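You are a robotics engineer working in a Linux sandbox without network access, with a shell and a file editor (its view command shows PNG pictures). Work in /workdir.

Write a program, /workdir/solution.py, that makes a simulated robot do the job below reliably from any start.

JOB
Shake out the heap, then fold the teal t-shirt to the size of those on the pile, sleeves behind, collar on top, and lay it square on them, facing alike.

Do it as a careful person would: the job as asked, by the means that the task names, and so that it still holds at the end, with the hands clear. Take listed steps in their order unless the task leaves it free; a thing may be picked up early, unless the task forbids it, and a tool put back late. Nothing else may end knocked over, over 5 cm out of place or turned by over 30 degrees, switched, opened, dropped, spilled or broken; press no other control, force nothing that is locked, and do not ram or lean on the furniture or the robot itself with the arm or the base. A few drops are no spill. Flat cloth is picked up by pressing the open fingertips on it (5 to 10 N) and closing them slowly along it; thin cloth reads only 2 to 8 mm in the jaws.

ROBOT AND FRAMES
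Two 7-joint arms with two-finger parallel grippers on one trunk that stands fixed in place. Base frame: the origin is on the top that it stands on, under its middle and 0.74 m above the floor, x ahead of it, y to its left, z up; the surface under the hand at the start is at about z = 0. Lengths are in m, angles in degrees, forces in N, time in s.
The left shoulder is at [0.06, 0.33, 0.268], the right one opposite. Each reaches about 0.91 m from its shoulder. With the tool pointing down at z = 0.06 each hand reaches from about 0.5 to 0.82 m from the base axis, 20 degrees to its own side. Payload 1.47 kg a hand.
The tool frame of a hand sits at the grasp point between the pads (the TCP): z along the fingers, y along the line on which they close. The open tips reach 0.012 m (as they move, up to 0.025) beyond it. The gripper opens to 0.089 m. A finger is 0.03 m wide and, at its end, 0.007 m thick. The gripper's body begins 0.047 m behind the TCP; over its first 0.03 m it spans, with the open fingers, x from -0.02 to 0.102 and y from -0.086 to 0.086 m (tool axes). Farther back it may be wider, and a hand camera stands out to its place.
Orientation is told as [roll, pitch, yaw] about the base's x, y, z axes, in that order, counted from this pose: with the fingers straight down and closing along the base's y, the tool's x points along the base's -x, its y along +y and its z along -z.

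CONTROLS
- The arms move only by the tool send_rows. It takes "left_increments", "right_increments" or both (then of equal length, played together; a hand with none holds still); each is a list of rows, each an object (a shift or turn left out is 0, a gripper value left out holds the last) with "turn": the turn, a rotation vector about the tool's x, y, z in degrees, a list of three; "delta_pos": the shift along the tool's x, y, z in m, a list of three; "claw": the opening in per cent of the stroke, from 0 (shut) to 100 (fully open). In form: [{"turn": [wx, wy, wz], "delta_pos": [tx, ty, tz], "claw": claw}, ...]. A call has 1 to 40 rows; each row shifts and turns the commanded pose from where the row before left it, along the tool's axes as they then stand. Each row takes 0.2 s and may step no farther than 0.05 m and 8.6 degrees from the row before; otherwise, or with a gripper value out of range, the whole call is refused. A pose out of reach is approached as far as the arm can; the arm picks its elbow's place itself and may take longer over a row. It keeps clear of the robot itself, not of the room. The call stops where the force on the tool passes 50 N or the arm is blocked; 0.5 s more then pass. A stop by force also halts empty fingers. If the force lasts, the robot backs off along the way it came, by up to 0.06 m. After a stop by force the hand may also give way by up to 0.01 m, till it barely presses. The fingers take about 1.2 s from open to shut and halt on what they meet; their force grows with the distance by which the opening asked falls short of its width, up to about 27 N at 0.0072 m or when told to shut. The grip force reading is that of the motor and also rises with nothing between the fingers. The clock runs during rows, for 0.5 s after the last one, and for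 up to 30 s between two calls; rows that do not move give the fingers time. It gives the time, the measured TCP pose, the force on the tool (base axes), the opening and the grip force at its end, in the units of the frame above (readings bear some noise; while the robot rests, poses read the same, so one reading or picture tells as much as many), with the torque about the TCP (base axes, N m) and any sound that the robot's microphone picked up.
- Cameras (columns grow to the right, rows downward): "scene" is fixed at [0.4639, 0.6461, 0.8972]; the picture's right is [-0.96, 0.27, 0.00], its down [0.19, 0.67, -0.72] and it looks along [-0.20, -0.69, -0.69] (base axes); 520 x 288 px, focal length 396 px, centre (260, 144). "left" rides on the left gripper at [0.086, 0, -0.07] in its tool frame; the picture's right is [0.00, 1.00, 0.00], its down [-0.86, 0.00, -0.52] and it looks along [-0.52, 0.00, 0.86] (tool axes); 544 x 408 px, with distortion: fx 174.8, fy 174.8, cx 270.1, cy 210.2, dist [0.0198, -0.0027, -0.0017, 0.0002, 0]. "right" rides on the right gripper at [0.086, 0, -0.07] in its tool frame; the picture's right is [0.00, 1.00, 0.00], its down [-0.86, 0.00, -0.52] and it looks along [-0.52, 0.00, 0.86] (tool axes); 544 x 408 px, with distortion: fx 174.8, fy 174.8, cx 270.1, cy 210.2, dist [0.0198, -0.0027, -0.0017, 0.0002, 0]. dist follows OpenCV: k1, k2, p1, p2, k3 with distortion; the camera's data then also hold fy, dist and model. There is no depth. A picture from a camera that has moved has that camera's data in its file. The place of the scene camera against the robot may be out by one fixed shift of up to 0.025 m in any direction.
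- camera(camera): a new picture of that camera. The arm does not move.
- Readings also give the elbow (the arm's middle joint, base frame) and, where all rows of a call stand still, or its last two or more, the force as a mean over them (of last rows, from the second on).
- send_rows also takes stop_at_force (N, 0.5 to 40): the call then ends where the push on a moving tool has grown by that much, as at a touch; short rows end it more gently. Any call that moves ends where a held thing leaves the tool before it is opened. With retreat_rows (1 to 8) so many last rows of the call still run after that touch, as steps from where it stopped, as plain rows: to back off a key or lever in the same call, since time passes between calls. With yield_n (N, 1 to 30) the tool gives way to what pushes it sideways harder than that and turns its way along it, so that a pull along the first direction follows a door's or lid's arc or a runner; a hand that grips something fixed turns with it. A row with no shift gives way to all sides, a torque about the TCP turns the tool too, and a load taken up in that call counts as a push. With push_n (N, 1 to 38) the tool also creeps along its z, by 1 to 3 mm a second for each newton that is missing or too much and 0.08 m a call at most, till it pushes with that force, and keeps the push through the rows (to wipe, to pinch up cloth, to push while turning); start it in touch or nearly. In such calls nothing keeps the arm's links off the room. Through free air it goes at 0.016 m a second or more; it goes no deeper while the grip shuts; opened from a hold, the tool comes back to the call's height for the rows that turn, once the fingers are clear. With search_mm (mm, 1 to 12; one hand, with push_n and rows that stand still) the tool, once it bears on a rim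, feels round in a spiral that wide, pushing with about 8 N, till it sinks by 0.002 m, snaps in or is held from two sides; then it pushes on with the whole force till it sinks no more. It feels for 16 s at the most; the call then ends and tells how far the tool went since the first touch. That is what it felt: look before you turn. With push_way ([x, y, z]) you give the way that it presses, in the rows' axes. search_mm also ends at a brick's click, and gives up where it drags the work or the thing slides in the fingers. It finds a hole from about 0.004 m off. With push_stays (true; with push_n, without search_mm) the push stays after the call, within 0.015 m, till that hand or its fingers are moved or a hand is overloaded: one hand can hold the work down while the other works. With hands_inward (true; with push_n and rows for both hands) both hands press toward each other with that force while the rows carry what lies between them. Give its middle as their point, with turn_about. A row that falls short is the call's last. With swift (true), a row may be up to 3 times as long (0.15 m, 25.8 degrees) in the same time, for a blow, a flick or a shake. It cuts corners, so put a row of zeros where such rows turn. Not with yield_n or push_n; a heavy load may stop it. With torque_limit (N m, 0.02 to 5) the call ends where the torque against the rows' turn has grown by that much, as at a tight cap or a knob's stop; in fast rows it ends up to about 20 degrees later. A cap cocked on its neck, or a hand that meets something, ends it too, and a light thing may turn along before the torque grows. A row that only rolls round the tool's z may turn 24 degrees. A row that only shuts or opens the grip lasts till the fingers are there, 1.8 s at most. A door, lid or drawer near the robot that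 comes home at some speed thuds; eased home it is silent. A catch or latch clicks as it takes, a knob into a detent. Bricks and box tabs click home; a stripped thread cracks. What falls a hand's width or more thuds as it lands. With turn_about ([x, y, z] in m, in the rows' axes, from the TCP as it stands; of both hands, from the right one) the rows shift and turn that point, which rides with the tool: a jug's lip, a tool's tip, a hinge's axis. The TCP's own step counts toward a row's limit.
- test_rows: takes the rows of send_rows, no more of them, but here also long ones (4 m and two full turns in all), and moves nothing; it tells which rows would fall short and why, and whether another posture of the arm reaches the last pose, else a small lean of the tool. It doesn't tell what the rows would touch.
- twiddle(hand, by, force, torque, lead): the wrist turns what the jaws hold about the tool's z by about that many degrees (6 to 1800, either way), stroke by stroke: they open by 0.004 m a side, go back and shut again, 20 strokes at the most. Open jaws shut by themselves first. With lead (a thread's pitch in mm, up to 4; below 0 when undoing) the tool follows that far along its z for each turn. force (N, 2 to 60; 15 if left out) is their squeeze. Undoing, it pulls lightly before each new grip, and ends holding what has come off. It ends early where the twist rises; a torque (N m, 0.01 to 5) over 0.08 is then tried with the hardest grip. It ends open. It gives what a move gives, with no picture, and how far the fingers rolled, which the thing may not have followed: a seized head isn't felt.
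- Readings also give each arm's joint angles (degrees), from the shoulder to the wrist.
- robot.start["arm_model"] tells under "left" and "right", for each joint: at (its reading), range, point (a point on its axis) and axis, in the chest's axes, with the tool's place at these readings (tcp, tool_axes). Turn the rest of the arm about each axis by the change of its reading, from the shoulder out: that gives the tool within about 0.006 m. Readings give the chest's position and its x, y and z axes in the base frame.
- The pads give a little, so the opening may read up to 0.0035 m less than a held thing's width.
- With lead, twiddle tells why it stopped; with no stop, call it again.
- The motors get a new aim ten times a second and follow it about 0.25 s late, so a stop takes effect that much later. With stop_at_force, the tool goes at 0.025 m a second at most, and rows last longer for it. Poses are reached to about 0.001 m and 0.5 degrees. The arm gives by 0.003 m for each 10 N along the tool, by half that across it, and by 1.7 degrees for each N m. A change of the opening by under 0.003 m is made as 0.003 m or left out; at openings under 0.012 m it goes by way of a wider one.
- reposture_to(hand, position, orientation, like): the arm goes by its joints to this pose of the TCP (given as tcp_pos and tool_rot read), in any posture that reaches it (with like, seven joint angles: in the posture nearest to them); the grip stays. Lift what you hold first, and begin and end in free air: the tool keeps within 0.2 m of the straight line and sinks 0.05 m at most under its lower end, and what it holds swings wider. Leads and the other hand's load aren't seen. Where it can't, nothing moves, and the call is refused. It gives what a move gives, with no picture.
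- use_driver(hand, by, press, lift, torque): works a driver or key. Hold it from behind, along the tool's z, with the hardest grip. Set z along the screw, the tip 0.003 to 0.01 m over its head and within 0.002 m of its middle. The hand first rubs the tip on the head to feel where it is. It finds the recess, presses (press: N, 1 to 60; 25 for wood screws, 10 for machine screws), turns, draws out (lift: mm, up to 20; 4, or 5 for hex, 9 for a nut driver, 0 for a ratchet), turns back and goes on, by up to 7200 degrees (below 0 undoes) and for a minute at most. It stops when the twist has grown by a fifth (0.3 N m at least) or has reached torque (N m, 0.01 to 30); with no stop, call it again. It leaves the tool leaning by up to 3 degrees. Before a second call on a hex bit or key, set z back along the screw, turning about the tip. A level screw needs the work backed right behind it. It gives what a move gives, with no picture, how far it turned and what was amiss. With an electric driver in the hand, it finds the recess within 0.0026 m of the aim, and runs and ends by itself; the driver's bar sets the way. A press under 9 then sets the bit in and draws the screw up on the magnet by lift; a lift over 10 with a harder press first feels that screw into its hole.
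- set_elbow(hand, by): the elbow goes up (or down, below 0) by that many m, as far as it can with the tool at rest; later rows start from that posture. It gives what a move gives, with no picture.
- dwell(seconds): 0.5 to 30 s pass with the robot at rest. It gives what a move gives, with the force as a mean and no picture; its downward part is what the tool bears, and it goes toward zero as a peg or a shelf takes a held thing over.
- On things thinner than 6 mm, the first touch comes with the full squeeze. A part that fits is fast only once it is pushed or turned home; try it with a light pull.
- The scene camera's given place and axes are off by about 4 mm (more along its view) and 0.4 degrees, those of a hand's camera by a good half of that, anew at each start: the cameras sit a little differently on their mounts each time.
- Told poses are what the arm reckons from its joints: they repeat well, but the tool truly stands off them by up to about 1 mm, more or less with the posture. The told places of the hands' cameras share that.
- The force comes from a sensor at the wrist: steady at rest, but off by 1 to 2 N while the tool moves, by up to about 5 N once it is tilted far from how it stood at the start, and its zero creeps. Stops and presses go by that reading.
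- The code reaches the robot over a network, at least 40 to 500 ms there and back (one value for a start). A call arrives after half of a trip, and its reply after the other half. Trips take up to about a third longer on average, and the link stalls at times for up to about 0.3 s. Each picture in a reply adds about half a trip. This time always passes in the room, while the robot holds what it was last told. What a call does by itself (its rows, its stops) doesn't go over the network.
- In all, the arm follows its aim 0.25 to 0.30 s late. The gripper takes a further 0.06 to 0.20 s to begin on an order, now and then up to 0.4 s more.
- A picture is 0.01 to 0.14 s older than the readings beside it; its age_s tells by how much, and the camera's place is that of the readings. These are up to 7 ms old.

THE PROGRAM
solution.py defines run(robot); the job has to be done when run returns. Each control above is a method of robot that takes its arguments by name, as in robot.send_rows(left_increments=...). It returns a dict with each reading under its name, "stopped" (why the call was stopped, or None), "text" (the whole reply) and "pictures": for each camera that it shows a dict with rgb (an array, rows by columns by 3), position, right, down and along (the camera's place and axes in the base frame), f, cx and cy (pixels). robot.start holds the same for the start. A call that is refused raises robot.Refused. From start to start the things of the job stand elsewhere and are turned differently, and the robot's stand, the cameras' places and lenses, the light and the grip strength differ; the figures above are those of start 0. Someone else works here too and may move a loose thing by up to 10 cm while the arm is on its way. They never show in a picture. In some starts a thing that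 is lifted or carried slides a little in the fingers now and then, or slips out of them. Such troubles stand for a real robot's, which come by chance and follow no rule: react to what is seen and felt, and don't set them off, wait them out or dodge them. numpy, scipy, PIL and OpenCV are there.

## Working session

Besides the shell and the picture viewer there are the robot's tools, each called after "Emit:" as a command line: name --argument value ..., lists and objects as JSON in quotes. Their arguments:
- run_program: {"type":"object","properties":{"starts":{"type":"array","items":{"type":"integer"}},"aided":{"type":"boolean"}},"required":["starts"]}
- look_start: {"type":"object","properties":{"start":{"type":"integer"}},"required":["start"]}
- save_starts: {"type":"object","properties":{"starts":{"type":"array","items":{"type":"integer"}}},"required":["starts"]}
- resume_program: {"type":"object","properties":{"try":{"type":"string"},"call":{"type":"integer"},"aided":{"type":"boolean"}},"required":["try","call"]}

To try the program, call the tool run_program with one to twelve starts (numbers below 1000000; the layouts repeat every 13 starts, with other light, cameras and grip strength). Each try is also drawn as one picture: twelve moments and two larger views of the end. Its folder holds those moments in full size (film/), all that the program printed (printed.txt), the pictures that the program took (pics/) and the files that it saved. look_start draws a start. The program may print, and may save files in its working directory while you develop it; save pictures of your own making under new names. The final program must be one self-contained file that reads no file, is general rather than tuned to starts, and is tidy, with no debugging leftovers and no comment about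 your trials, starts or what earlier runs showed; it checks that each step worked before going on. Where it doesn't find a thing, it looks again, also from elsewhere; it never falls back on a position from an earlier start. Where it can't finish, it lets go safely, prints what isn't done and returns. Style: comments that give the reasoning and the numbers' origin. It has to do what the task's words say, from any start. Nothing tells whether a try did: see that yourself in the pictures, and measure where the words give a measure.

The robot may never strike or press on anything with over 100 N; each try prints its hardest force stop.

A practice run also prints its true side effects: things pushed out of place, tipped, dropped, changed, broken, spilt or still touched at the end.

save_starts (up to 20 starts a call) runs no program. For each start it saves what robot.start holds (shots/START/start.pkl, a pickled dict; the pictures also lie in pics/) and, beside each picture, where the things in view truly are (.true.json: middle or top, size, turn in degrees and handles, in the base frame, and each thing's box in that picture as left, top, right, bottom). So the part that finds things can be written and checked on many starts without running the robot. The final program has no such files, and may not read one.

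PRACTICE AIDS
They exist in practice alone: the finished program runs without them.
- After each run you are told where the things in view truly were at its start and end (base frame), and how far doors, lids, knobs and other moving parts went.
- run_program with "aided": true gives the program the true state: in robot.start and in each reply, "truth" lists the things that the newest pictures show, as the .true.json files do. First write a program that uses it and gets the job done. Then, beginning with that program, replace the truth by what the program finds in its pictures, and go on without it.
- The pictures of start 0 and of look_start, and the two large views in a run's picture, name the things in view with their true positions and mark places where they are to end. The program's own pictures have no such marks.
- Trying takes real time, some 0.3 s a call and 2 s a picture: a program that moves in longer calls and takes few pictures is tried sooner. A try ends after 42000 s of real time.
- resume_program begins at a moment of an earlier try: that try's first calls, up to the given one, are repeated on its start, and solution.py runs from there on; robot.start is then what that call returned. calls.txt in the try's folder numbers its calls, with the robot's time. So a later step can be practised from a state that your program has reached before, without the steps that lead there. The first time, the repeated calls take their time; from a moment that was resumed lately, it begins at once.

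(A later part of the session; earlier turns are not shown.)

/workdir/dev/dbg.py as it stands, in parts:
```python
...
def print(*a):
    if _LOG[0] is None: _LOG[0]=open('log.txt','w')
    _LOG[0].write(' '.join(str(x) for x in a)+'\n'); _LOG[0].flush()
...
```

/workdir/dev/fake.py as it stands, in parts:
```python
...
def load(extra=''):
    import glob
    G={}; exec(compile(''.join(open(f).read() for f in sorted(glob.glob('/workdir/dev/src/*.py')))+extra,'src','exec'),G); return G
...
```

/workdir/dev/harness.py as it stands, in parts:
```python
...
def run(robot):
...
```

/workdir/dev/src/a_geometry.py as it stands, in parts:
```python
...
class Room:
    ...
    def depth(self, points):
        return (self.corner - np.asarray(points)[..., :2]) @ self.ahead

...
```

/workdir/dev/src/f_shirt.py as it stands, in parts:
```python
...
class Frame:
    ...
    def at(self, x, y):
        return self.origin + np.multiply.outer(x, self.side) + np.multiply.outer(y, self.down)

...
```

```bash
cd /workdir/sim; cat phys.py; wc *.py; ls /workdir/runs; ls /workdir/runs/014_start36 | head -60
```

```text
from ops import *
import pickle
def sweep(T=1.6,gap=None,**hs):
    """physical pinch. name=(xy, yaw, opening, slide (-1..1 toward +s), slant)"""
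    th=PAR['th']; new=[]
    for name,a in hs.items():
        xy,yaw,op,slide,slant=(*a,*(0,0,.034,0,0)[len(a):]); p=np.r_[xy[:2],.001,yaw,0,0]; R=axes(p); rows=[]; half=op/2+.003; nl=0
        for s in(-half,half):
            m=0
            for y in ((-.012,0,.012) if not slant else np.sign(slant)*np.array([.007,.012] if abs(slant)<.3 else [.011])):
                Ls=layers(p[:3]+R@[s,y,0]); m=max(m,len(Ls)); rows+=[(s,y,z-p[2],len(Ls)-1-k,t,*w) for k,(z,t,w) in enumerate(Ls)]
            nl+=m
        r=np.array(rows).reshape(-1,8)
        h=S.hands[name]=dict(pose=p,mid=p,aim=p,loc=r[:,:3].copy(),tri=r[:,4].astype(int),w=r[:,5:],at=p[:3]+r[:,:3]@R.T,r=r,gap=op,op=op,end=gap or max(nl,4)*th*.8,slant=slant,nl=nl,fingers=.6)
        new.append((h,p,slide*op/2*np.r_[R[:,0],0,0,0]))
    for f in np.linspace(0,1,9)[1:]:
        for h,_,_ in new: h['loc'][:,2]=h['r'][:,2]*(1-f)+f*h['r'][:,3]*th; h['fz']=[h['loc'][h['r'][:,0]*s>0,2].max(initial=0)+.002 for s in(-1,1)]
        tick()
    for f in np.linspace(0,1,round(T/.02))[1:]:
        for h,p,sl in new:
            h['gap']=h['op']*(1-f)+f*h['end']; h['loc'][:,0]=np.sign(h['r'][:,0])*(h['gap']/2+.003); h['pose']=h['mid']=h['aim']=p+sl*f
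        tick()
    wait(.1)
    for h,_,_ in new: grab(h)
BW=np.array([[4,1,1],[1,4,1],[1,1,4]])/6.
def grab(h):
    R=axes(h['pose']); P=np.einsum('kj,tji->tki',BW,state()[TRI]).reshape(-1,3); q=(P-h['pose'][:3])@R
    k=np.flatnonzero((np.abs(q[:,0])<h['gap']/2+.005)&(np.abs(q[:,1]-h['slant']*q[:,2])<.014*np.hypot(1,h['slant']))&(q[:,2]>.006)&(q[:,2]<.05))
    h.update(loc=q[k],tri=k//3,w=BW[k%3],at=P[k]); u=UV[TRI[k//3]].mean(1)[:,0]; h['caught']='%d/%d'%((u>.1).sum(),(u<-.1).sum())
def ens2(seed):
    r=ens(seed); params(c=r.uniform(.0155,.0195),mut=r.uniform(.3,.6)); return r
KEEP=[False]
def lay(hang,lp=-45,mp_=-40,ep=-30,peel=0,o=None,drag=0,up=(-15,-30)):
    p=pos('R'); q=p[:2]-[peel*hang,0]
    move(.14,R=[(*(.7*p[:2]+.3*q),hang*.55,0,up[0],0),(*q,hang+.04,0,up[1],0),(*q,hang+.09,0,lp,0)]); wait(.6); S.fixed=[box([*q,0],np.eye(3),[1,1,.051],.014,PAR['mup'])]
    if o is not None: o.append(picture(size=(.32,.32),px=.0024,el=0,az=-90))
    move(.1,R=[(*q,hang+.06),(q[0]+hang/2,q[1],hang/2+.07,0,mp_,0),(q[0]+hang+drag,q[1],.07,0,ep,0)]); release()
    at=(X[:,:2].min(0)+X[:,:2].max(0))/2; d=judge(at,0); d['cx']=at[0]-q[0]-hang; d['cy']=at[1]-q[1]
    if o is not None: o.append(picture(at,(.32,.32),px=.0024,az=90,rect=pile(at,0),text=jtxt(d)))
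    return d
def snap(o,text=''): o.append(picture(size=(.32,.42),px=.0024,az=90,text=text))
def table(f,C,n=12,name='m.png'):
    R=pmap(f,[(s,*c) for c in C for s in range(n)]); k=len(R[0][0])
    rows=[np.hstack([r[0][j] for r in R[n*i:n*i+n][:12]]) for i in range(len(C)) for j in range(k)]; cv2.imwrite('/workdir/dev/'+name,np.vstack(rows)[...,::-1])
    for i,c in enumerate(C): summary(c,[r[1] for r in R[n*i:n*i+n]])
    return R
   12    41   890 c1.py
   13    51   961 c10.py
    6    28   522 c2.py
   14    67  1062 c3.py
    9    36   576 c4.py
    8    31   483 c5.py
   10    42   428 c6.py
   16    71   848 c7.py
   10    42   575 c8.py
   16    62  1277 c9.py
  212   764 12354 cloth.py
   10    26   523 d1.py
   11    30   628 d2.py
   15    47   938 d3.py
   17    54  1135 d4.py
   89   364  5660 hands.py
  138   510  8178 jit.py
   92   404  7740 ops.py
   46   176  3062 phys.py
   12    34   620 tj.py
  756  2880 48460 total
003_start2
004_start0
004_start6
004_start7
004_start9
005_start9
006_start9
007_start0
007_start1
007_start10
007_start11
007_start12
007_start2
007_start3
007_start4
007_start5
007_start6
007_start7
007_start8
008_start8
009_start0
009_start10
009_start11
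009_start12
009_start2
009_start3
009_start4
009_start5
009_start6
009_start7
009_start8
009_start9
010_start0
010_start1
010_start10
010_start12
010_start2
010_start3
010_start4
010_start5
010_start6
010_start7
010_start8
010_start9
011_start0
011_start1
011_start10
011_start11
011_start12
011_start2
011_start3
011_start4
011_start6
011_start7
011_start8
011_start9
012_start11
013_start13
013_start14
013_start15
013_start16
013_start17
013_start18
013_start19
013_start20
013_start21
013_start23
013_start24
013_start25
014_start26
014_start27
014_start28
014_start29
014_start30
014_start31
014_start32
014_start33
014_start34
014_start35
014_start36
014_start37
calls.txt
film
film.png
log.txt
pics
printed.txt
solution.py
state.txt
v01_view.pkl
v01_view.png
v02_view.pkl
v02_view.png
v03_view.pkl
v03_view.png
v04_view.pkl
v04_view.png
v05_view.pkl
v05_view.png
v06_still.jpg
v07_view.pkl
v07_view.png
v08_still.jpg
v09_view.pkl
v09_view.png
v10_still.jpg
v11_view.pkl
v11_view.png
v12_raised.jpg
v13_view.pkl
v13_view.png
v14_hump.jpg
v15_gathered.jpg
v16_lifted.jpg
v17_over_pile.jpg
v18_on_pile.jpg
v19_end.pkl
v19_end.png
```

```bash
cd /workdir/dev; python3 sm.py 014 | cut -c1-520; python3 big.py -c 5 -p .001 -s '(.34,.34)' -z .065 ../runs/014*/v*_end.pkl; cat t25.py
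```

```text
26 t 334 real 5772 : M.026/.31 L.33 L.39 S.42 flip+1 M.090/.68 flap S.32 flip+1 sh(len1.7,hem3.0,pri1.1) M.085/.58p S.31 tuck-1 sh(len1.6,hem1.4,cor1.4) M.090/.55p S.35 tuck+1 sh() cr(.009 .091 .114 .295) S.36 tuck-1 sh() cr(.006 .077 .083 .244) second [.166x.430x.010]@276 GATHERED GAP=7.600 HANG GUESS=0.164 SEEN=0.184 PACKET THICKNESS=0.046 SHIFT=[-0.005 -0.018] COLLAR=[-0.018  0.   ] OVERHANG=[ 0.017  0.008  0.001 -0.013]
27 t 387 real 7213 : M.027/.29 L.39 S.39 flip+1 M.100/.45 L.47 S.45 flip+1 M.085/.78p flap S.30 tuck-1 M.070/.51p S.35 tuck+1 M.064/.61p S.32 tuck-1 M.072/.53p S.34 tuck+1 M.064/.59p S.31 tuck-1 M.072/.55p S.35 tuck+1 M.062/.49p L.41 S.43 END time limit
28 t 442 real 7216 : M.028/.35 L.44 S.45 flip+1 M.075/.64 S.34 flip+1 M.122/.66 S.35 flip+1 sh() cr(.007 .105 .123 .279) S.36 tuck-1 sh() cr(.008 .086 .079 .203) second [.164x.424x.010]@231 GATHERED GAP=7.300 HANG GUESS=0.159 SEEN=0.180 PACKET THICKNESS=0.050 SHIFT=[-0.005 -0.044] COLLAR=[-0.04  -0.024] OVERHANG=[ 0.015  0.019 -0.002 -0.008] FETCHED  M.028/.29p L.37 S.40 flip+1 M.057/.39p L.34 L.43 S.45 END time limit
29 t 461 real 8142 : M.027/.30 L.23 L.42 S.41 flip+1 M.097/.45 L.46 S.45 flip+1 M.071/.55 S.34 flip+1 M.064/.40p L.37 S.41 flip+1 M.060/.54p L.44 S.45 flip+1 M.090/.74 flap S.34 flip+1 sh(hem1.8) M.108/.68p S.35 tuck-1 sh() cr(.006 .090 .106 .281) S.36 tuck+1 sh() cr(.011 .070 .075 .224) second [.150x.435x.005]@420 GATHERED GAP=9.200 HANG GUESS=0.161 SEEN=0.178 END time limit
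30 t 396 real 7219 : M.026/.30 L.30 L.38 S.40 flip+1 M.081/.50 S.34 flip+1 sh(hem3.4,pri1.2) M.092/.56p S.35 tuck-1 sh() cr(.004 .066 .084 .284) S.36 tuck+1 sh() cr(.007 .082 .081 .224) second [.170x.426x.005]@233 GATHERED GAP=8.100 HANG GUESS=0.160 SEEN=0.180 PACKET THICKNESS=0.046 SHIFT=[-0.017 -0.013] COLLAR=[-0.034  0.008] OVERHANG=[ 0.016  0.001 -0.012  0.004] FETCHED  M.032/.33 L.34 L.44 S.45 flip+1 END time limit
31 t 472 real 7205 : M.026/.28 L.40 S.45 flip+1 M.089/.78p S.35 tuck-1 sh() cr(.005 .111 .121 .272) S.36 tuck+1 sh(hem1.2) M.103/.74p S.35 tuck-1 sh() cr(.004 .113 .112 .259) S.36 tuck+1 sh() cr(.011 .077 .082 .219) second [.164x.432x.005]@301 REFUSED reposture_to it found no way there; nothing moved REFUSED reposture_to it found no way there; nothing moved REFUSED reposture_to it found no way there; nothing moved REFUSED reposture_to it found no way there; nothing moved REFUSED reposture_to it found no way there; 
32 t 409 real 7278 : M.026/.30 L.35 L.42 S.45 flip+1 M.088/.64p flap S.35 tuck-1 sh(len1.4) M.110/.61p S.35 tuck+1 sh() cr(.005 .102 .106 .283) S.36 tuck-1 sh() cr(.004 .091 .096 .235) second [.166x.427x.004]@235 GATHERED GAP=4.700 HANG GUESS=0.163 SEEN=0.178 PACKET THICKNESS=0.046 SHIFT=[-0.009 -0.034] COLLAR=NONE OVERHANG=[ 0.004  0.016  0.004 -0.012] FETCHED  M.033/.27p L.41 S.45 flip+1 M.092/.75p S.31 tuck-1 END time limit
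33 t 293 real 5067 : M.028/.34 L.40 S.40 flip+1 M.082/.72p flap S.33 tuck-1 sh(len1.5,hem2.9) M.104/.58p S.35 tuck+1 sh() cr(.002 .104 .111 .294) S.36 tuck-1 sh() cr(.006 .086 .089 .230) second [.162x.430x.009]@222 GATHERED GAP=8.100 HANG GUESS=0.163 SEEN=0.186 PACKET THICKNESS=0.044 SHIFT=[-0.016 -0.023] COLLAR=[-0.024 -0.008] OVERHANG=[ 0.005  0.025  0.012 -0.014]
34 t 439 real 7235 : M.026/.28 L.41 S.44 flip+1 M.079/.70p flap S.35 tuck-1 sh(len2.5,pri1.6) M.076/.52p S.20 tuck+1 sh(len2.5,cor1.0) M.081/.46p L.41 S.42 flip+1 M.091/.75 flap S.34 flip+1 sh() cr(.011 .103 .127 .281) S.36 tuck-1 sh() cr(.005 .082 .082 .264) second [.162x.434x.004]@324 GATHERED GAP=8.000 HANG GUESS=0.164 SEEN=0.178 PACKET THICKNESS=0.046 SHIFT=[-0.042 -0.025] COLLAR=NONE OVERHANG=[ 0.022  0.022 -0.01  -0.015] FETCHED  M.026/.29p END time limit
35 t 423 real 7271 : M.028/.36 L.40 S.45 flip+1 M.078/.72p S.35 tuck-1 sh(cor1.3) M.108/.66p S.35 tuck+1 sh() cr(.010 .100 .105 .288) S.36 tuck-1 sh() cr(.003 .082 .087 .221) second [.166x.440x.006]@216 GATHERED GAP=7.700 HANG GUESS=0.161 SEEN=0.178 PACKET THICKNESS=0.047 SHIFT=[-0.024 -0.018] COLLAR=NONE OVERHANG=[ 0.026  0.015  0.017 -0.014] FETCHED  M.026/.32p L.35 L.30 L.33 L.41 END time limit
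36 t 379 real 7212 : M.024/.26 L.42 S.41 flip+1 M.103/.43 L.40 S.43 flip+1 M.077/.71 S.29 flip+1 sh(len1.9,hem1.9,pri1.3) M.088/.52p S.31 tuck-1 sh() cr(.002 .099 .108 .288) S.36 tuck+1 sh() cr(.005 .085 .085 .225) second [.162x.421x.003]@290 GATHERED GAP=9.600 PACKET THICKNESS=0.048 SHIFT=[-0.009 -0.033] COLLAR=[ 0.    -0.016] OVERHANG=[-0.003  0.014 -0.009 -0.006]
37 t 500 real 8207 : M.024/.25 L.21 L.26 L.36 S.37 flip+1 M.067/.54 S.34 flip+1 sh() cr(.003 .115 .138 .297) S.36 tuck-1 sh() cr(.002 .092 .080 .231) second [.158x.429x.008]@212 GATHERED GAP=6.700 HANG GUESS=0.171 SEEN=0.174 FAILED why=stopped (left hand): the force on the tool passed FAILED why=stopped (left hand): the force on the tool passed FAILED why=stopped (left hand): the force on the tool passed FAILED why=stopped (left hand): the force on the tool passed FAILED why=stopped (left hand): the force on the to
import glob,sys,re,pickle,numpy as np
from big import view,G
np.set_printoptions(precision=0,suppress=True,linewidth=200)
for run in sorted(glob.glob('/workdir/runs/%s*'%sys.argv[1])):
    L=open(run+'/log.txt').read().split('\n'); S={}
    for l in open(run+'/state.txt'):
        d=eval(l,{'array':np.array,'np':np}); S[d['n']]=d
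    n=0; fr=None
    for i,l in enumerate(L):
        s=l.strip()
        if s.startswith('['): n=int(re.match(r'\[(\d+)',s)[1])
        if s.startswith('view'): vf=s.split('-> ')[1]
        if s.startswith('measure'):
            v,D=view(run+'/'+vf+'.pkl',.009); c=G['Cloth'](v,[m for m,w in v.cloth_parts() if w<.2][0]); t=D['truth']; P=np.array(t['own_corners']+[t['neck']])
            fr=G['Strip'](c,G['unit'](P[:2,:2].mean(0)-P[4,:2])).frame
            print(run[14:],'strip   ',*[np.r_[fr.local(p[:2]),p[2]]*1000 for p in P])
        if s.startswith(('hump','gathered','lifted')):
            d=S[n]; t=[t for t in d.get('truth',[]) if t['name']=='teal t-shirt']; h='right' if 'right_increments' in d['kw'] else 'left'
            z=(G['Rotation'].from_euler('xyz',d[h+'_tool_rot'],degrees=True).as_matrix()@G['TOOL_DOWN'])[:,2]; tip=d[h+'_tcp_pos']+.025*z
            if t: t=t[0]; P=np.array(t['own_corners']+[t['neck'],tip]); print(' '*11,s[:8].ljust(8),*[np.r_[fr.local(p[:2]),p[2]]*1000 for p in P],'gap %.1f'%(d[h+'_finger_gap']*1e3))
            else: print(' '*11,s[:8].ljust(8),'tip',np.r_[fr.local(tip[:2]),tip[2]]*1000,'gap %.1f'%(d[h+'_finger_gap']*1e3))
        if s.startswith('hang '):
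            t=pickle.load(open(run+'/'+s.split('-> ')[1]+'.pkl','rb'))['truth']; P=np.array(t['own_corners']+[t['neck']]); print(' '*11,'hang    ',*[np.r_[fr.local(p[:2]),p[2]]*1000 for p in P])
        if s.startswith('over pile') and '| h' in s:
            P=np.array([[*v.room.place(float(a),float(b)),float(c)] for a,b,c in re.findall(r'\((\S+) (\S+) (\S+)\)',s)]); print(' '*11,'(lifted)',*[np.r_[fr.local(p[:2]),p[2]]*1000 for p in P])
```

View /workdir/dev/m.png

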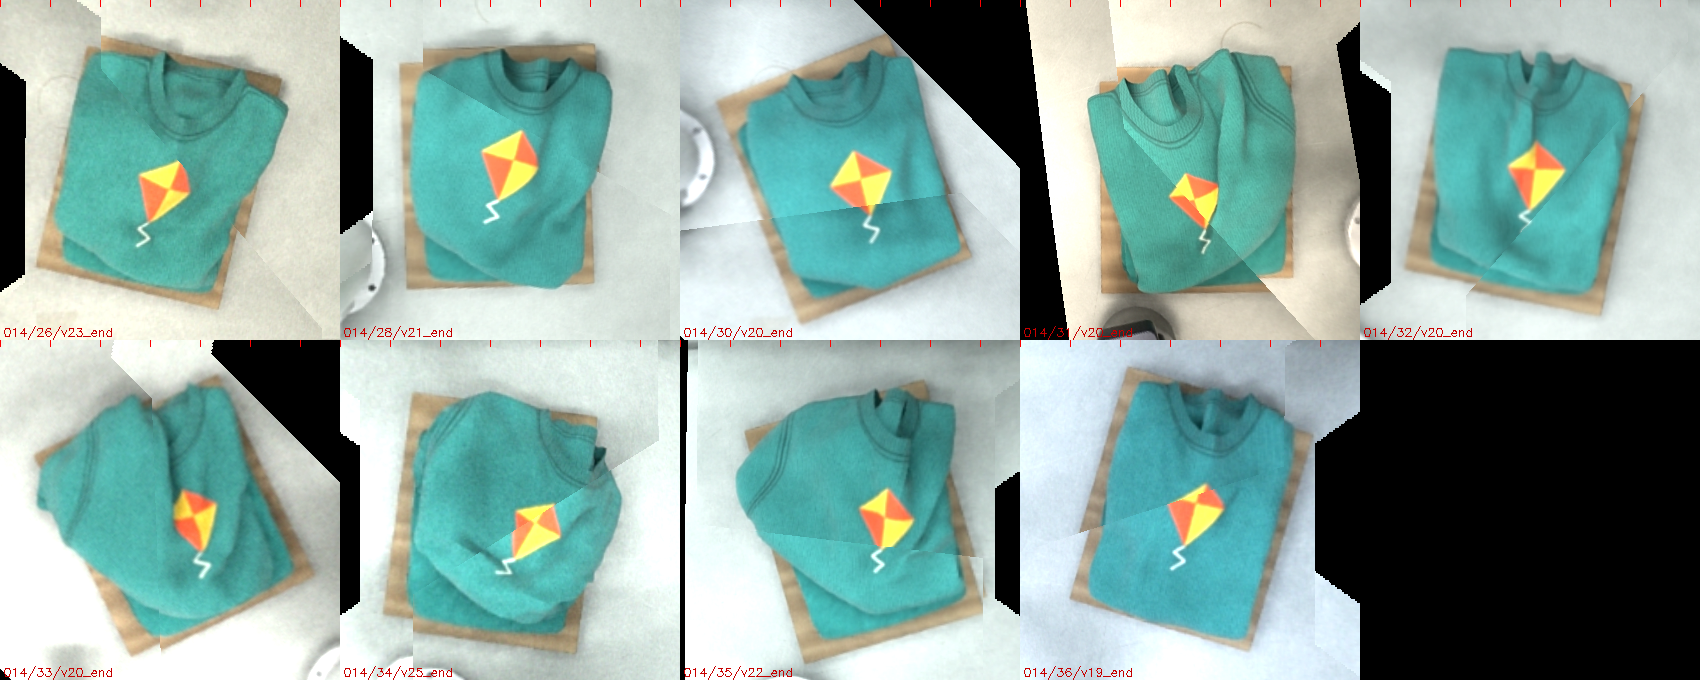

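```bash
cd /workdir/dev; python3 - <<'E'
import pickle,numpy as np
P=pickle.load(open('piles.pkl','rb')); R=pickle.load(open('rooms.pkl','rb'))
import fake; G=fake.load()
for i in range(13):
    c,yaw=P[i]; c=np.array(c); room=G['Room'](R[i]['corner'],R[i]['angle']); f=G['Frame'](c,-G['direction'](yaw+90))
    L=np.array([.06,.33]);Rr=np.array([.06,-.33])
    pts=[f.at(s*.06,y) for y in(-.11,.08) for s in(1,-1)]
    print(i,c.round(3),round(yaw),'depth %.2f run %.2f'%(room.depth(c),room.run(c)),'L',[round(float(np.linalg.norm(p-L)),2) for p in pts],'R',[round(float(np.linalg.norm(p-Rr)),2) for p in pts],'bases',[(round(float(room.depth(b)),2),round(float(room.run(b)),2)) for b in(L,Rr)])
for s in(26,30,36,28,33):
    import glob
    D=pickle.load(open(glob.glob(f'../runs/014_start{s}/v*_end.pkl')[0],'rb'))
    print(s,{k:v for k,v in D['truth'].items() if k not in('box','boxes')})
print([ {k:v for k,v in t.items() if k not in('box',)} for t in D['all'] if t['name']!='teal t-shirt'])
E
```

```text
0 [ 0.013 -0.571] -112 depth 0.40 run 0.97 L [0.89, 1.0, 0.82, 0.94] R [0.24, 0.34, 0.18, 0.3] bases [(0.5, 0.07), (0.39, 0.73)]
1 [ 0.227 -0.038] -64 depth 0.32 run 0.79 L [0.36, 0.47, 0.36, 0.47] R [0.46, 0.41, 0.32, 0.24] bases [(0.47, 0.41), (0.5, 1.07)]
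2 [ 0.164 -0.527] -87 depth 0.34 run 0.92 L [0.82, 0.94, 0.8, 0.92] R [0.25, 0.33, 0.14, 0.26] bases [(0.44, 0.06), (0.44, 0.72)]
3 [ 0.169 -0.522] -81 depth 0.44 run 0.93 L [0.8, 0.92, 0.81, 0.92] R [0.24, 0.33, 0.15, 0.27] bases [(0.39, 0.08), (0.51, 0.73)]
4 [ 0.015 -0.547] -75 depth 0.40 run 0.95 L [0.79, 0.91, 0.85, 0.96] R [0.14, 0.26, 0.23, 0.31] bases [(0.47, 0.07), (0.38, 0.73)]
5 [ 0.182 -0.108] -101 depth 0.31 run 0.86 L [0.47, 0.56, 0.37, 0.48] R [0.35, 0.26, 0.3, 0.18] bases [(0.52, 0.45), (0.38, 1.1)]
6 [ 0.334 -0.499] -89 depth 0.25 run 0.93 L [0.86, 0.97, 0.79, 0.91] R [0.4, 0.45, 0.22, 0.3] bases [(0.36, 0.07), (0.49, 0.72)]
7 [ 0.277 -0.131] -65 depth 0.25 run 0.86 L [0.46, 0.58, 0.46, 0.57] R [0.42, 0.39, 0.25, 0.2] bases [(0.49, 0.41), (0.46, 1.07)]
8 [ 0.281 -0.419] -99 depth 0.24 run 0.86 L [0.78, 0.89, 0.69, 0.81] R [0.34, 0.36, 0.15, 0.19] bases [(0.49, 0.12), (0.46, 0.78)]
9 [ 0.303 -0.394] -67 depth 0.23 run 0.82 L [0.7, 0.82, 0.72, 0.83] R [0.32, 0.38, 0.15, 0.24] bases [(0.39, 0.07), (0.46, 0.73)]
10 [ 0.359 -0.416] -94 depth 0.24 run 0.85 L [0.81, 0.91, 0.72, 0.83] R [0.41, 0.43, 0.22, 0.26] bases [(0.38, 0.06), (0.52, 0.71)]
11 [ 0.06 -0.54] -96 depth 0.33 run 0.90 L [0.83, 0.95, 0.81, 0.93] R [0.2, 0.3, 0.16, 0.28] bases [(0.49, 0.04), (0.37, 0.69)]
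12 [ 0.33  -0.433] -52 depth 0.23 run 0.86 L [0.72, 0.84, 0.78, 0.89] R [0.32, 0.4, 0.2, 0.32] bases [(0.39, 0.07), (0.48, 0.72)]
26 {'name': 'teal t-shirt', 'centre': [0.024, -0.571, 0.07], 'corners': [[-0.101, -0.605, 0.051], [0.062, -0.715, 0.051], [0.147, -0.523, 0.059], [-0.02, -0.466, 0.067]], 'top_z': 0.101, 'own_corners': [[0.089, -0.544, 0.053], [0.062, -0.598, 0.055], [0.082, -0.589, 0.063], [0.08, -0.591, 0.051]], 'lies_open': 0.27, 'neck': [0.122, -0.63, 0.04]}
30 {'name': 'teal t-shirt', 'centre': [0.01, -0.557, 0.069], 'corners': [[-0.075, -0.486, 0.065], [-0.076, -0.654, 0.065], [0.129, -0.634, 0.052], [0.099, -0.459, 0.057]], 'top_z': 0.094, 'own_corners': [[0.077, -0.532, 0.06], [0.085, -0.538, 0.063], [0.049, -0.509, 0.077], [0.064, -0.592, 0.078]], 'lies_open': 0.26, 'neck': [0.117, -0.56, 0.051]}
36 {'name': 'teal t-shirt', 'centre': [0.358, -0.418, 0.067], 'corners': [[0.25, -0.493, 0.063], [0.478, -0.502, 0.044], [0.48, -0.341, 0.066], [0.263, -0.337, 0.069]], 'top_z': 0.098, 'own_corners': [[0.407, -0.416, 0.051], [0.396, -0.426, 0.051], [0.408, -0.399, 0.073], [0.413, -0.43, 0.051]], 'lies_open': 0.28, 'neck': [0.491, -0.413, 0.048]}
28 {'name': 'teal t-shirt', 'centre': [0.178, -0.533, 0.071], 'corners': [[0.076, -0.589, 0.085], [0.268, -0.633, 0.049], [0.272, -0.452, 0.066], [0.112, -0.446, 0.057]], 'top_z': 0.103, 'own_corners': [[0.256, -0.526, 0.055], [0.211, -0.572, 0.052], [0.236, -0.526, 0.084], [0.267, -0.522, 0.056]], 'lies_open': 0.25, 'neck': [0.286, -0.568, 0.067]}
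33 {'name': 'teal t-shirt', 'centre': [0.287, -0.106, 0.067], 'corners': [[0.197, -0.094, 0.071], [0.216, -0.22, 0.057], [0.412, -0.182, 0.049], [0.338, 0.016, 0.025]], 'top_z': 0.106, 'own_corners': [[0.33, -0.026, 0.051], [0.324, -0.086, 0.068], [0.312, -0.076, 0.074], [0.309, 0.015, 0.012]], 'lies_open': 0.28, 'neck': [0.398, -0.1, 0.031]}
[{'name': 'folded teal t-shirt', 'centre': [0.277, -0.131, 0.039], 'size': [0.189, 0.229, 0.021], 'yaw': -65.0, 'tilt': 0, 'foot_top_z': [0.029, 0.05]}, {'name': 'folded teal t-shirt', 'centre': [0.283, -0.131, 0.018], 'size': [0.189, 0.229, 0.021], 'yaw': -67.0, 'tilt': 0, 'foot_top_z': [0.006, 0.03]}, {'name': 'display board', 'centre': [0.28, -0.127, 0.004], 'size': [0.224, 0.27, 0.008], 'yaw': -66.0, 'tilt': 0, 'foot_top_z': [0.0, 0.008]}]
```

```bash
cd /workdir/sim; cat ops.py hands.py d3.py d4.py
```

```text
from hands import *
def ens(seed):
    r=np.random.RandomState(seed); lu=lambda a,b:np.exp(r.uniform(np.log(a),np.log(b)))
    params(c=r.uniform(.013,.018),comp=lu(.01,.05) if GRID else lu(.008,.025),shear=lu(.015,.1),mu=r.uniform(.3,.7),mut=r.uniform(.35,.7),mup=r.uniform(.4,.8),k=280); return r
def ptxt(): return 'c%.0f k%.3f s%.2f u%.2f t%.2f'%(PAR['c']*1e4,PAR['comp'],PAR['shear'],PAR['mu'],PAR['mut'])
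def bend(P,p,n,r):
    """valley fold: what lies beyond p along n goes over an axis at height r"""
    n=np.r_[n,0]/np.linalg.norm(n); s=(P-np.r_[p,0])@n+np.pi*r*.4; a=np.clip(s/(.8*r),0,np.pi); rest=np.maximum(s-.8*np.pi*r,0); q=r-P[:,2]; k=s>0
    Q=P+np.outer(q*np.sin(a)-rest-s,n); Q[:,2]=r-q*np.cos(a); return np.where(k[:,None],Q,P)
def ideal(W=.18,taper=.005,fold=None,up=True,at=(.4,-.25),off=0):
    """collar at x=at[0]-.21, hem toward +x"""
    reset(face=-1,at=(0,0)); P=state().astype(float)
    P=bend(P,(-.16,W/2+.003+off),(taper,.36),.005); P=bend(P,(-.16,-W/2-.003+off),(taper,-.36),.0075)
    if fold: P=bend(P,(fold-.21,0),(1,0),.0155)
    if up: P=P*[1,-1,-1]; P[:,2]+=.001-P[:,2].min()
    reset(P+np.r_[at,0]); wait(.6)
def clamp(name,xy,yaw,depth=.04):
    """flat fingers pointing along yaw with their tips at xy; pose: heading=yaw, lean 0"""
    p=np.r_[xy[:2],.001,yaw,0,0]; R=axes(p); r=[]
    for s in np.arange(0,depth,.011):
        for y in(-.012,0,.012): Ls=layers(p[:3]+R@[-s,y,0]); r+=[(-s,y,z-p[2],(len(Ls)/2-k)*PAR['th']+.012,t,*w) for k,(z,t,w) in enumerate(Ls)]
    r=np.array(r); h=S.hands[name]=dict(pose=p,mid=p,aim=p,loc=r[:,:3].copy(),tri=r[:,4].astype(int),w=r[:,5:],at=p[:3]+r[:,:3]@R.T)
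    for f in np.linspace(0,1,10): h['loc'][:,2]=r[:,2]*(1-f)+f*r[:,3]; tick()
def carry(toward,hang,lift_pitch=0,end_pitch=0,peel=1,o=None,tag=''):
    """the held packet reaches hang toward heading toward; lifts, lays on a pile centred afterwards"""
    p=pos('R'); d=dirv(toward); q=p[:2]+d*hang*peel
    move(.14,R=[(*(.4*p[:2]+.6*q),hang*.6,0,*(-d*lift_pitch/2)),(*q,hang+.09,0,*(-d*lift_pitch))]); wait(.6); S.fixed=[box([*q,0],np.eye(3),[1,1,.051],.014,PAR['mup'])]
    if o is not None: o.append(picture(size=(.32,.32),px=.0024,el=0,az=toward+90,text=tag))
    move(.1,R=[(*q,hang+.06),(*(q-d*hang/2),hang/2+.07,0,*(-d*(lift_pitch+end_pitch)/2)),(*(q-d*hang),.07,0,*(-d*end_pitch))]); release()
    at=(X[:,:2].min(0)+X[:,:2].max(0))/2; d=judge(at,0)
    if o is not None: o.append(picture(at,(.32,.32),px=.0024,az=90,rect=pile(at,0),text=jtxt(d)))
    return d
def hoist(depth,z,widest=.37,mid=.42,shake=1,slack=.015):
    l,r=pos('L'),pos('R'); w=np.linalg.norm(l-r); tl,tr=np.array([mid-w/2,-depth,z]),np.array([mid+w/2,-depth,z]); turn=-np.degrees(np.arctan2(*(r-l)[1::-1]))
    move(.3,L=[(*(.6*l+.4*tl)[:2],.2,.4*turn),(*tl,turn)],R=[(*(.6*r+.4*tr)[:2],.2,.4*turn),(*tr,turn)])
    move(.04,2.5,L=[(mid-widest/2,)],R=[(mid+widest/2,)]); w=pos('R')[0]-pos('L')[0]-slack; move(.05,L=[(mid-w/2,)],R=[(mid+w/2,)])
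    if shake: both(.3,*[(depth-.06,z-.01),(depth,z)]*2)
def both(sp,*P,R=None):
    f=lambda n,P:[(pos(n)[0],-p[0],p[1])+((S.hands[n]['aim'][3]-S.hands[n].get('yaw0',S.hands[n]['aim'][3]),0,p[2]) if len(p)>2 else ()) for p in P]
    move(sp,L=f('L',P),R=f('R',R or P))
def near_side(): return 1 if where(.1,.2)[1]<where(-.1,.2)[1] else -1
def head(u,v): d=where(u+.02*0,v)-where(u-np.sign(u)*.05,v); return np.degrees(np.arctan2(d[1],d[0]))
def flip():
    s=near_side(); pinch(L=(where(s*.125,.06),head(s*.125,.06)),R=(where(s*.132,.40),head(s*.132,.4)))
    hoist(.42,.395); both(.03,(.42,.372)); wait(.5); both(.18,(.35,.31),(.16,.11),(.06,.012)); release()
def doubleback(W=.173,extra=.012,taper=.013):
    s=near_side(); x=W/2+.006; pinch(L=(where(s*x,.048),head(s*x,.06)),R=(where(s*(x-taper),.40),head(s*x,.4)))
    hang=.235+x; h=W+extra; st=.11+hang-h; hoist(st,hang+.035,.38); both(.03,(st,hang+.012)); wait(.5)
    way=lambda g:[(st-.065,hang-.05),(.11+(h-g)/2,g),(.11+(h+g)/2-.06,.045),(.11+(h+g)/2+.005,.015,35)]
    both(.12,*way(h),R=way(h-2*taper)); release()
def strip():
    P=state(); a,b=P[:,0].min(),P[:,0].max(); E=np.array([np.percentile(P[np.abs(P[:,0]-x)<.01,1],(0,100)) for x in a+(b-a)*np.linspace(.12,.92,30)])
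    return a,b,np.median(E[:15,1]-E[:15,0]),E.mean(),where(0,.02)[1]-E[:15].mean()
def judge(at,turn):
    """turn: heading collar->fold"""
    z,t,m,R=zbuf(at,(.5,.5),.002,az=turn); k=t>=0; y,x=(np.argwhere(k).T-125)*.002
    (cx,cy),(a,b),ang=cv2.minAreaRect(np.c_[x,y].astype(np.float32)); ang%=180
    if 45<ang<135: a,b=b,a
    ang=(ang+45)%90-45; u,v=np.abs(m[...,0]),m[...,1]; fr=k&(t<NT//2); r=np.hypot(u,v); col=fr&(r<.06)
    d=dict(w=b,l=a,fill=k.sum()*4e-6/(a*b),edge=np.abs(np.abs([x.min(),x.max(),y.min(),y.max()])-[.1145,.1145,.0945,.0945]).max(),ang=ang,top=z.max(),
      col=col.sum()*4e-6/.0047,off=(np.argwhere(col)[:,0].mean()-125)*.002-cy if col.any() else 1,slv=(k&(u>.145+.1*v)).sum()*.04,
      face=min((fr&(u<.07)&(v>.03)&(v<.2)).sum()*4e-6/(.14*.17),1),cx=cx,cy=cy)
    d['ok']=abs(b-.189)<.025 and abs(a-.229)<.025 and d['edge']<.025 and d['col']>.75 and abs(d['off'])<.02 and d['slv']<15 and d['face']>.88 and d['fill']>.83
    return d
def jtxt(d): return '%s %.0fx%.0f f%.2f e%.0f h%.0f\nc%.2f o%.0f s%.0f F%.2f'%('OK' if d['ok'] else '--',d['w']*1e3,d['l']*1e3,d['fill'],d['edge']*1e3,d['top']*1e3,d['col'],d['off']*1e3,d['slv'],d['face'])
def summary(name,ds): print(name,'ok %d/%d'%(sum(d['ok'] for d in ds),len(ds)),' '.join('%s %.0f±%.0f'%(k,np.mean([d[k] for d in ds])*s,np.std([d[k] for d in ds])*s) for k,s in dict(w=1e3,l=1e3,fill=100,edge=1e3,top=1e3,col=100,off=1e3,slv=1,face=100,cx=1e3,cy=1e3).items()))
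def ridge(op=.04,most=9,fold=.227,pitch=0,o=None,err=0):
    a,b,w,y,_=strip(); pinch(R=((a+fold,y+err),0,op,most)); hang=fold-op/2; p=pos('R')
    move(.14,R=[(*p[:2],hang+.085)]); wait(.6); at=p[:2]+[hang-(hang-.028)/2,0]; rect=pile(at,0)
    if o is not None: o.append(picture(size=(.32,.32),el=0,az=-90))
    move(.1,R=[(*p[:2],hang+.06),(p[0]+hang/2,p[1],hang/2+.07,0,pitch/2,0),(p[0]+hang,p[1],.08,0,pitch,0)]); release()
    d=judge(at,0)
    if o is not None: o.append(picture(at,(.32,.32),az=90,rect=rect,text=jtxt(d)))
    return d
def crease(s,x,xh,r,op=.034):
    n=lambda:r.normal(0,.003,3); pinch(L=(where(s*x,.048)+n(),90,op),R=(where(s*xh,.40)+n(),90,op))
def first(s,W,taper,r,start,end,o=None):
    """full lift, laid without turning over, from depth start to end"""
    x=W/2+.006; crease(s,x,x-taper,r); hang=.235+x; g=np.sign(end-start); hoist(start,hang+.035,.38,shake=0); both(.05,(start,hang+.012)); wait(.5)
    both(.16,(start+g*.07,hang-.05),(end-g*.15,.15),(end-g*.065,.06),(end,.015,g*35)); release()
def second(s,W,taper,r,h=.16,back=.15,drag=0,pitch=35):
    x=W/2+.006; crease(s,x,x-taper,r); l,q=pos('L'),pos('R'); g=np.sign(l[1]-where(0,.05)[1])
    way=lambda p,e:[(p[0]+e,p[1]-g*b,z,0,0,-g*a) for b,z,a in((.35*back,.65*h,0),(back,h,0),(.065-drag,.06,0),(-.012-drag,.015,pitch))]
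    move(.14,L=way(l,-.002),R=way(q,.002)); release()
def stxt(): return 'w%.3f c%.3f h%.3f'%(strip()[2],strip()[4],X[:,2].max())
def second1(s,W,taper,r,h=.15,back=.12,drag=.005,pitch=35):
    x=W/2+.006; n=lambda:r.normal(0,.003,3); g=np.sign(where(s*x,.048)[1]-where(0,.05)[1])
    pinch(L=(where(s*x,.048)+n(),90,.034,9,0,-g),R=(where(s*(x-taper),.40)+n(),90,.034,9,0,-g)); l,q=pos('L'),pos('R')
    way=lambda p,e:[(p[0]+e,p[1]-g*b,z,0,0,-g*a) for b,z,a in((.35*back,.65*h,0),(back,h,0),(.06-drag,.06,0),(-drag,.015,pitch))]
    move(.14,L=way(l,-.003),R=way(q,.003)); release()
def half(s):
    P=state(); c=where(0,.1); g=np.sign(where(s*.05,.1)[1]-c[1]); return [round(1e3*((P[np.abs(P[:,0]-where(0,v)[0])<.012,1]-where(0,v)[1])*g).max()) for v in(.06,.2,.4)]
from cloth import *
import time,multiprocessing as mp
def dirv(a): return np.array([np.cos(np.radians(a)),np.sin(np.radians(a))])
def axes(p):
    """pose = x,y,z of the tips, heading of the closing line, lean vector (where the fingers point)"""
    return (Rot.from_rotvec([p[5],-p[4],0],degrees=True)*Rot.from_euler('z',p[3],degrees=True)).as_matrix()
def layers(xy):
    """cloth under a point, top first: (z, triangle, weights)"""
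    P=X[:,:3][TRI]; b,c,p=P[:,1,:2]-P[:,0,:2],P[:,2,:2]-P[:,0,:2],np.asarray(xy)[:2]-P[:,0,:2]; cr=lambda a,b:a[:,0]*b[:,1]-a[:,1]*b[:,0]
    d=cr(b,c)+1e-14; u,v=cr(p,c)/d,cr(b,p)/d; W=np.c_[1-u-v,u,v]
    return sorted([(P[t,:,2]@W[t],t,W[t]) for t in np.flatnonzero(W.min(1)>0)],key=lambda h:-h[0])
class S: hands={}; fixed=[]; clock=0; force={}
def reset(x=None,face=1,at=(.4,-.25),turn=0):
    """turn: heading of collar->hem"""
    if x is None:
        d=dirv(turn); x=np.c_[np.add(at,np.outer(UV[:,1]-.21,d)+np.outer(UV[:,0]*face,[-d[1],d[0]])),.001+(1+face*PANEL)*PAR['th']/2]
    X[:,:3]=x[:,:3]; D[:]=0; S.hands={}; S.fixed=[]; FRESH[0]=1; TICK[0]+=3
def state(): return X[:,:3].copy()
def where(u,v,panel=1):
    k=np.argsort(np.linalg.norm(UV-[u,v],axis=1)+(PANEL==-panel))[:5]; A=np.c_[UV[k]-[u,v],np.ones(5)]
    return np.linalg.lstsq(A,X[k,:3],rcond=None)[0][2]
def box(c,R,half,r,mu,vel=(0,0,0)): return np.array([[*c,0],[*R[:,0],0],[*R[:,1],0],[*R[:,2],0],[*np.maximum(np.subtract(half,r),0),0],[*vel,0],[r,(r+.002)**2,mu,0]])
def pile(at,turn,top=.05):
    R=axes([0,0,0,turn,0,0]); S.fixed=[box([*at,0],R,[.1145,.0945,top+.001],.014,PAR['mup'])]
    return np.array([np.r_[at,top]+R@[a*.1145,b*.0945,0] for a,b in((-1,-1),(-1,1),(1,1),(1,-1))])
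def tick(dt=.02):
    n=0; steps=round(dt/.001); B=list(S.fixed)
    for h in S.hands.values():
        h['mid']=h['mid']+(h['aim']-h['mid'])*min(1,dt/.07); h['pose']=h['pose']+(h['mid']-h['pose'])*min(1,dt/.07)
        R=axes(h['pose']); P=h['pose'][:3]+h['loc']@R.T; k=slice(n,n+len(P)); n+=len(P); h['k']=k
        AI[k]=TRI[h['tri']]; AD[k,0,:3]=h['w']; AD[k,0,3]=.5; AD[k,1,:3]=h['at']; AD[k,2,:3]=(P-h['at'])/(NS*steps); AD[k,3]=0; h['at']=P
        if h.get('solid'):
            C=[h['pose'][:3]+R@[s*(h['gap']/2+.0055),0,.035] for s in(-1,1)]; C0=h.get('C',C); h['C']=C
            B+=[box(c0,R,[.006,.015,.036],.006,h['solid'],(c-c0)/(NS*steps)) for c,c0 in zip(C,C0)]
        if h.get('fingers') and 'fz' in h:
            Q=R@Rot.from_euler('x',-np.arctan(h['slant'])).as_matrix()
            C=[h['pose'][:3]+R@[s*(h['gap']/2+.007),0,z+.012*abs(Q[2,1])*0]+Q@[0,0,.04] for s,z in zip((-1,1),h['fz'])]; C0=h.get('C',C); h['C']=C
            B+=[box(c0,Q,[.007,.016,.04],.006,h['fingers'],(c-c0)/(NS*steps)) for c,c0 in zip(C,C0)]
    NA[0]=n; NB[0]=len(B); STEPS[0]=steps
    if B: BOX[:len(B)]=B
    advance(); S.clock+=dt
    for h in S.hands.values(): h['F']=-AD[h['k'],3,:3].sum(0)/(NS*steps)*PAR['rho']*AREA/NV/DT**2
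def wait(t):
    for _ in range(round(t/.02)): tick()
def pinch(**hs):
    """name=(xy, heading of closing line, opening=.034, most layers=9, floor=0, slide=0)"""
    th=PAR['th']; new=[]
    for name,a in hs.items():
        xy,yaw,op,most,floor,slide,slant=(*a,*(0,0,.034,9,0,0,0)[len(a):]); p=np.r_[xy[:2],floor+.001,yaw,0,0]; R=axes(p); rows=[]; half=op/2+.002
        for s in np.r_[np.arange(half,.007,-.011),-np.arange(half,.007,-.011)]:
            for y in np.array((-.012,0,.012))[:1+2*(half-abs(s)>=.02*slant)]+slant*(half-abs(s)-.015):
                Ls=layers(p[:3]+R@[s,y,0]); n=min(most,len(Ls))
                rows+=[(s,y,z-p[2],n-1-k,len(Ls)-n,t,*w) for k,(z,t,w) in enumerate(Ls[:n])]
        r=np.array(rows).reshape(-1,9); base=(r[:,4].max() if len(r) else 0)*th
        h=S.hands[name]=dict(pose=p,mid=p,aim=p,loc=r[:,:3].copy(),tri=r[:,5].astype(int),w=r[:,6:],at=p[:3]+r[:,:3]@R.T,r=r,half=half,base=base,gap=(r[:,3].max()+1)*2*th if len(r) else 0); new.append((h,p,slide*half*np.r_[R[:,0],0,0,0]))
    for f in np.linspace(0,1,7)[1:]:
        for h,_,_ in new: h['loc']=h['r'][:,:3]*(1-f)+tent(h,0)*f
        tick()
    for f in np.linspace(0,1,21)[1:]:
        for h,p,sl in new: h['loc']=tent(h,f); h['pose']=h['mid']=h['aim']=p+sl*(1-np.cos(f*np.pi/2))
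        tick()
    wait(.06)
def tent(h,f):
    s,y,_,k=h['r'].T[:4]; c,n=np.cos(f*np.pi/2),np.sin(f*np.pi/2); th=PAR['th']
    return np.c_[s*c+np.sign(s)*(k+1.3)*th*n,y,(h['half']-abs(s))*n+k*th*c+h['base']]
def move(speed=.2,stop=None,**ways):
    """name=[poses]; short poses keep the rest; headings are given as turns since the pinch"""
    for k in range(len(next(iter(ways.values())))):
        A={n:S.hands[n]['aim'] for n in ways}; B={}
        for n,w in ways.items():
            h=S.hands[n]; h.setdefault('yaw0',h['aim'][3]); B[n]=np.r_[w[k],A[n][len(w[k]):]]
            if len(w[k])>3: B[n][3]+=h['yaw0']
        t=max(max(np.linalg.norm((B[n]-A[n])[:3])/speed,np.linalg.norm((B[n]-A[n])[3:])/60) for n in ways)
        for f in np.linspace(0,1,max(1,round(t/.02))+1)[1:]:
            for n in ways: S.hands[n]['aim']=A[n]+f*(B[n]-A[n])
            tick()
            if stop and max(np.linalg.norm(S.hands[n]['F'][:2]) for n in ways)>stop:
                for n in ways: S.hands[n]['aim']=S.hands[n]['mid']
                return
def release(*names,rest=.5):
    wait(.24)
    for n in names or list(S.hands): del S.hands[n]
    wait(rest)
def pos(n): return S.hands[n]['aim'][:3].copy()
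def _call(a): return _f(*a) if isinstance(a,tuple) else _f(a)
def pmap(f,args):
    global _f; _f=f; t=time.time()
    with mp.get_context('fork').Pool(2) as p: r=p.map(_call,list(args),1)
    print('took %.0f s'%(time.time()-t)); return r
from phys import *
import os
def mk(seed):
    r=ens2(seed); reset(face=1,at=(.42,-.26)); wait(.1); s=near_side(); W=.155+r.uniform(-.006,.006)
    first(s,W,.006,r,.04,.04+.315); second1(-s,W,.006,r,h=.145,back=.115); return state()
if not os.path.exists('strips4.pkl'): pickle.dump(pmap(mk,range(24)),open('strips4.pkl','wb'))
ST=pickle.load(open('strips4.pkl','rb'))
def run(seed,first,op,slide,slant,fold,kw={}):
    r=ens2(seed); reset(ST[seed]); wait(.1); o=[]
    a,b,w,y,_=strip(); y+=r.normal(0,.003)-slant*.012
    if first:
        sweep(R=((a+fold,y),0,first,0,slant),T=.8); p=pos('R'); move(R=[(*p[:2],.02)]); release()
    sweep(R=((a+fold,y),0,op,slide,slant)); h=S.hands['R']; snap(o,'%d %s w%.3f'%(h['nl'],h['caught'],w))
    d=lay(pos('R')[0]-X[:,0].min(),o=o,**kw); return o[::2],d
if __name__=='__main__': table(run,[(.04,.088,1,.2,.226),(.04,.088,1,.72,.226),(.04,.088,1,0,.21),(.04,.088,-1,0,.21),(0,.088,0,0,.21)])
from phys import *
import os,sys
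def mk(seed):
    r=ens2(seed); reset(face=1,at=(.42,-.26)); wait(.1); s=near_side(); W=.168+r.uniform(-.006,.006)
    first(s,W,.021,r,.04,.04+.32); second1(-s,W,.021,r,h=.14,back=.11); return state()
if not os.path.exists('strips5.pkl'): pickle.dump(pmap(mk,range(24)),open('strips5.pkl','wb'))
ST=pickle.load(open('strips5.pkl','rb'))
def wid(y):
    P=state(); return np.ptp(P[np.abs(P[:,0]-P[:,0].min()-y)<.012,1])*1e3
def run(seed,first,op,slide,slant,fold,kw={}):
    r=ens2(seed); reset(ST[seed]); wait(.1); o=[]; txt='%d %d %d'%(wid(.05),wid(.21),wid(.4))
    a,b,w,y,_=strip(); y+=r.normal(0,.003)-slant*.012
    if first:
        sweep(R=((a+fold,y),0,first,0,slant),T=.8); p=pos('R'); move(R=[(*p[:2],.02)]); release()
    sweep(R=((a+fold,y),0,op,slide,slant)); h=S.hands['R']; snap(o,'%d %s\n%s'%(h['nl'],h['caught'],txt))
    d=lay(pos('R')[0]-X[:,0].min(),o=o,**kw); return o[::2],d
if __name__=='__main__': table(run,[(.04,.088,1,0,.216),(0,.088,0,0,.216),(0,.088,1,0,.216),(0,.088,0,0,.216,dict(lp=-25,mp_=-10,ep=5,up=(0,-15))),(0,.088,0,0,.216,dict(lp=0,mp_=10,ep=20,up=(0,0)))],24)
```

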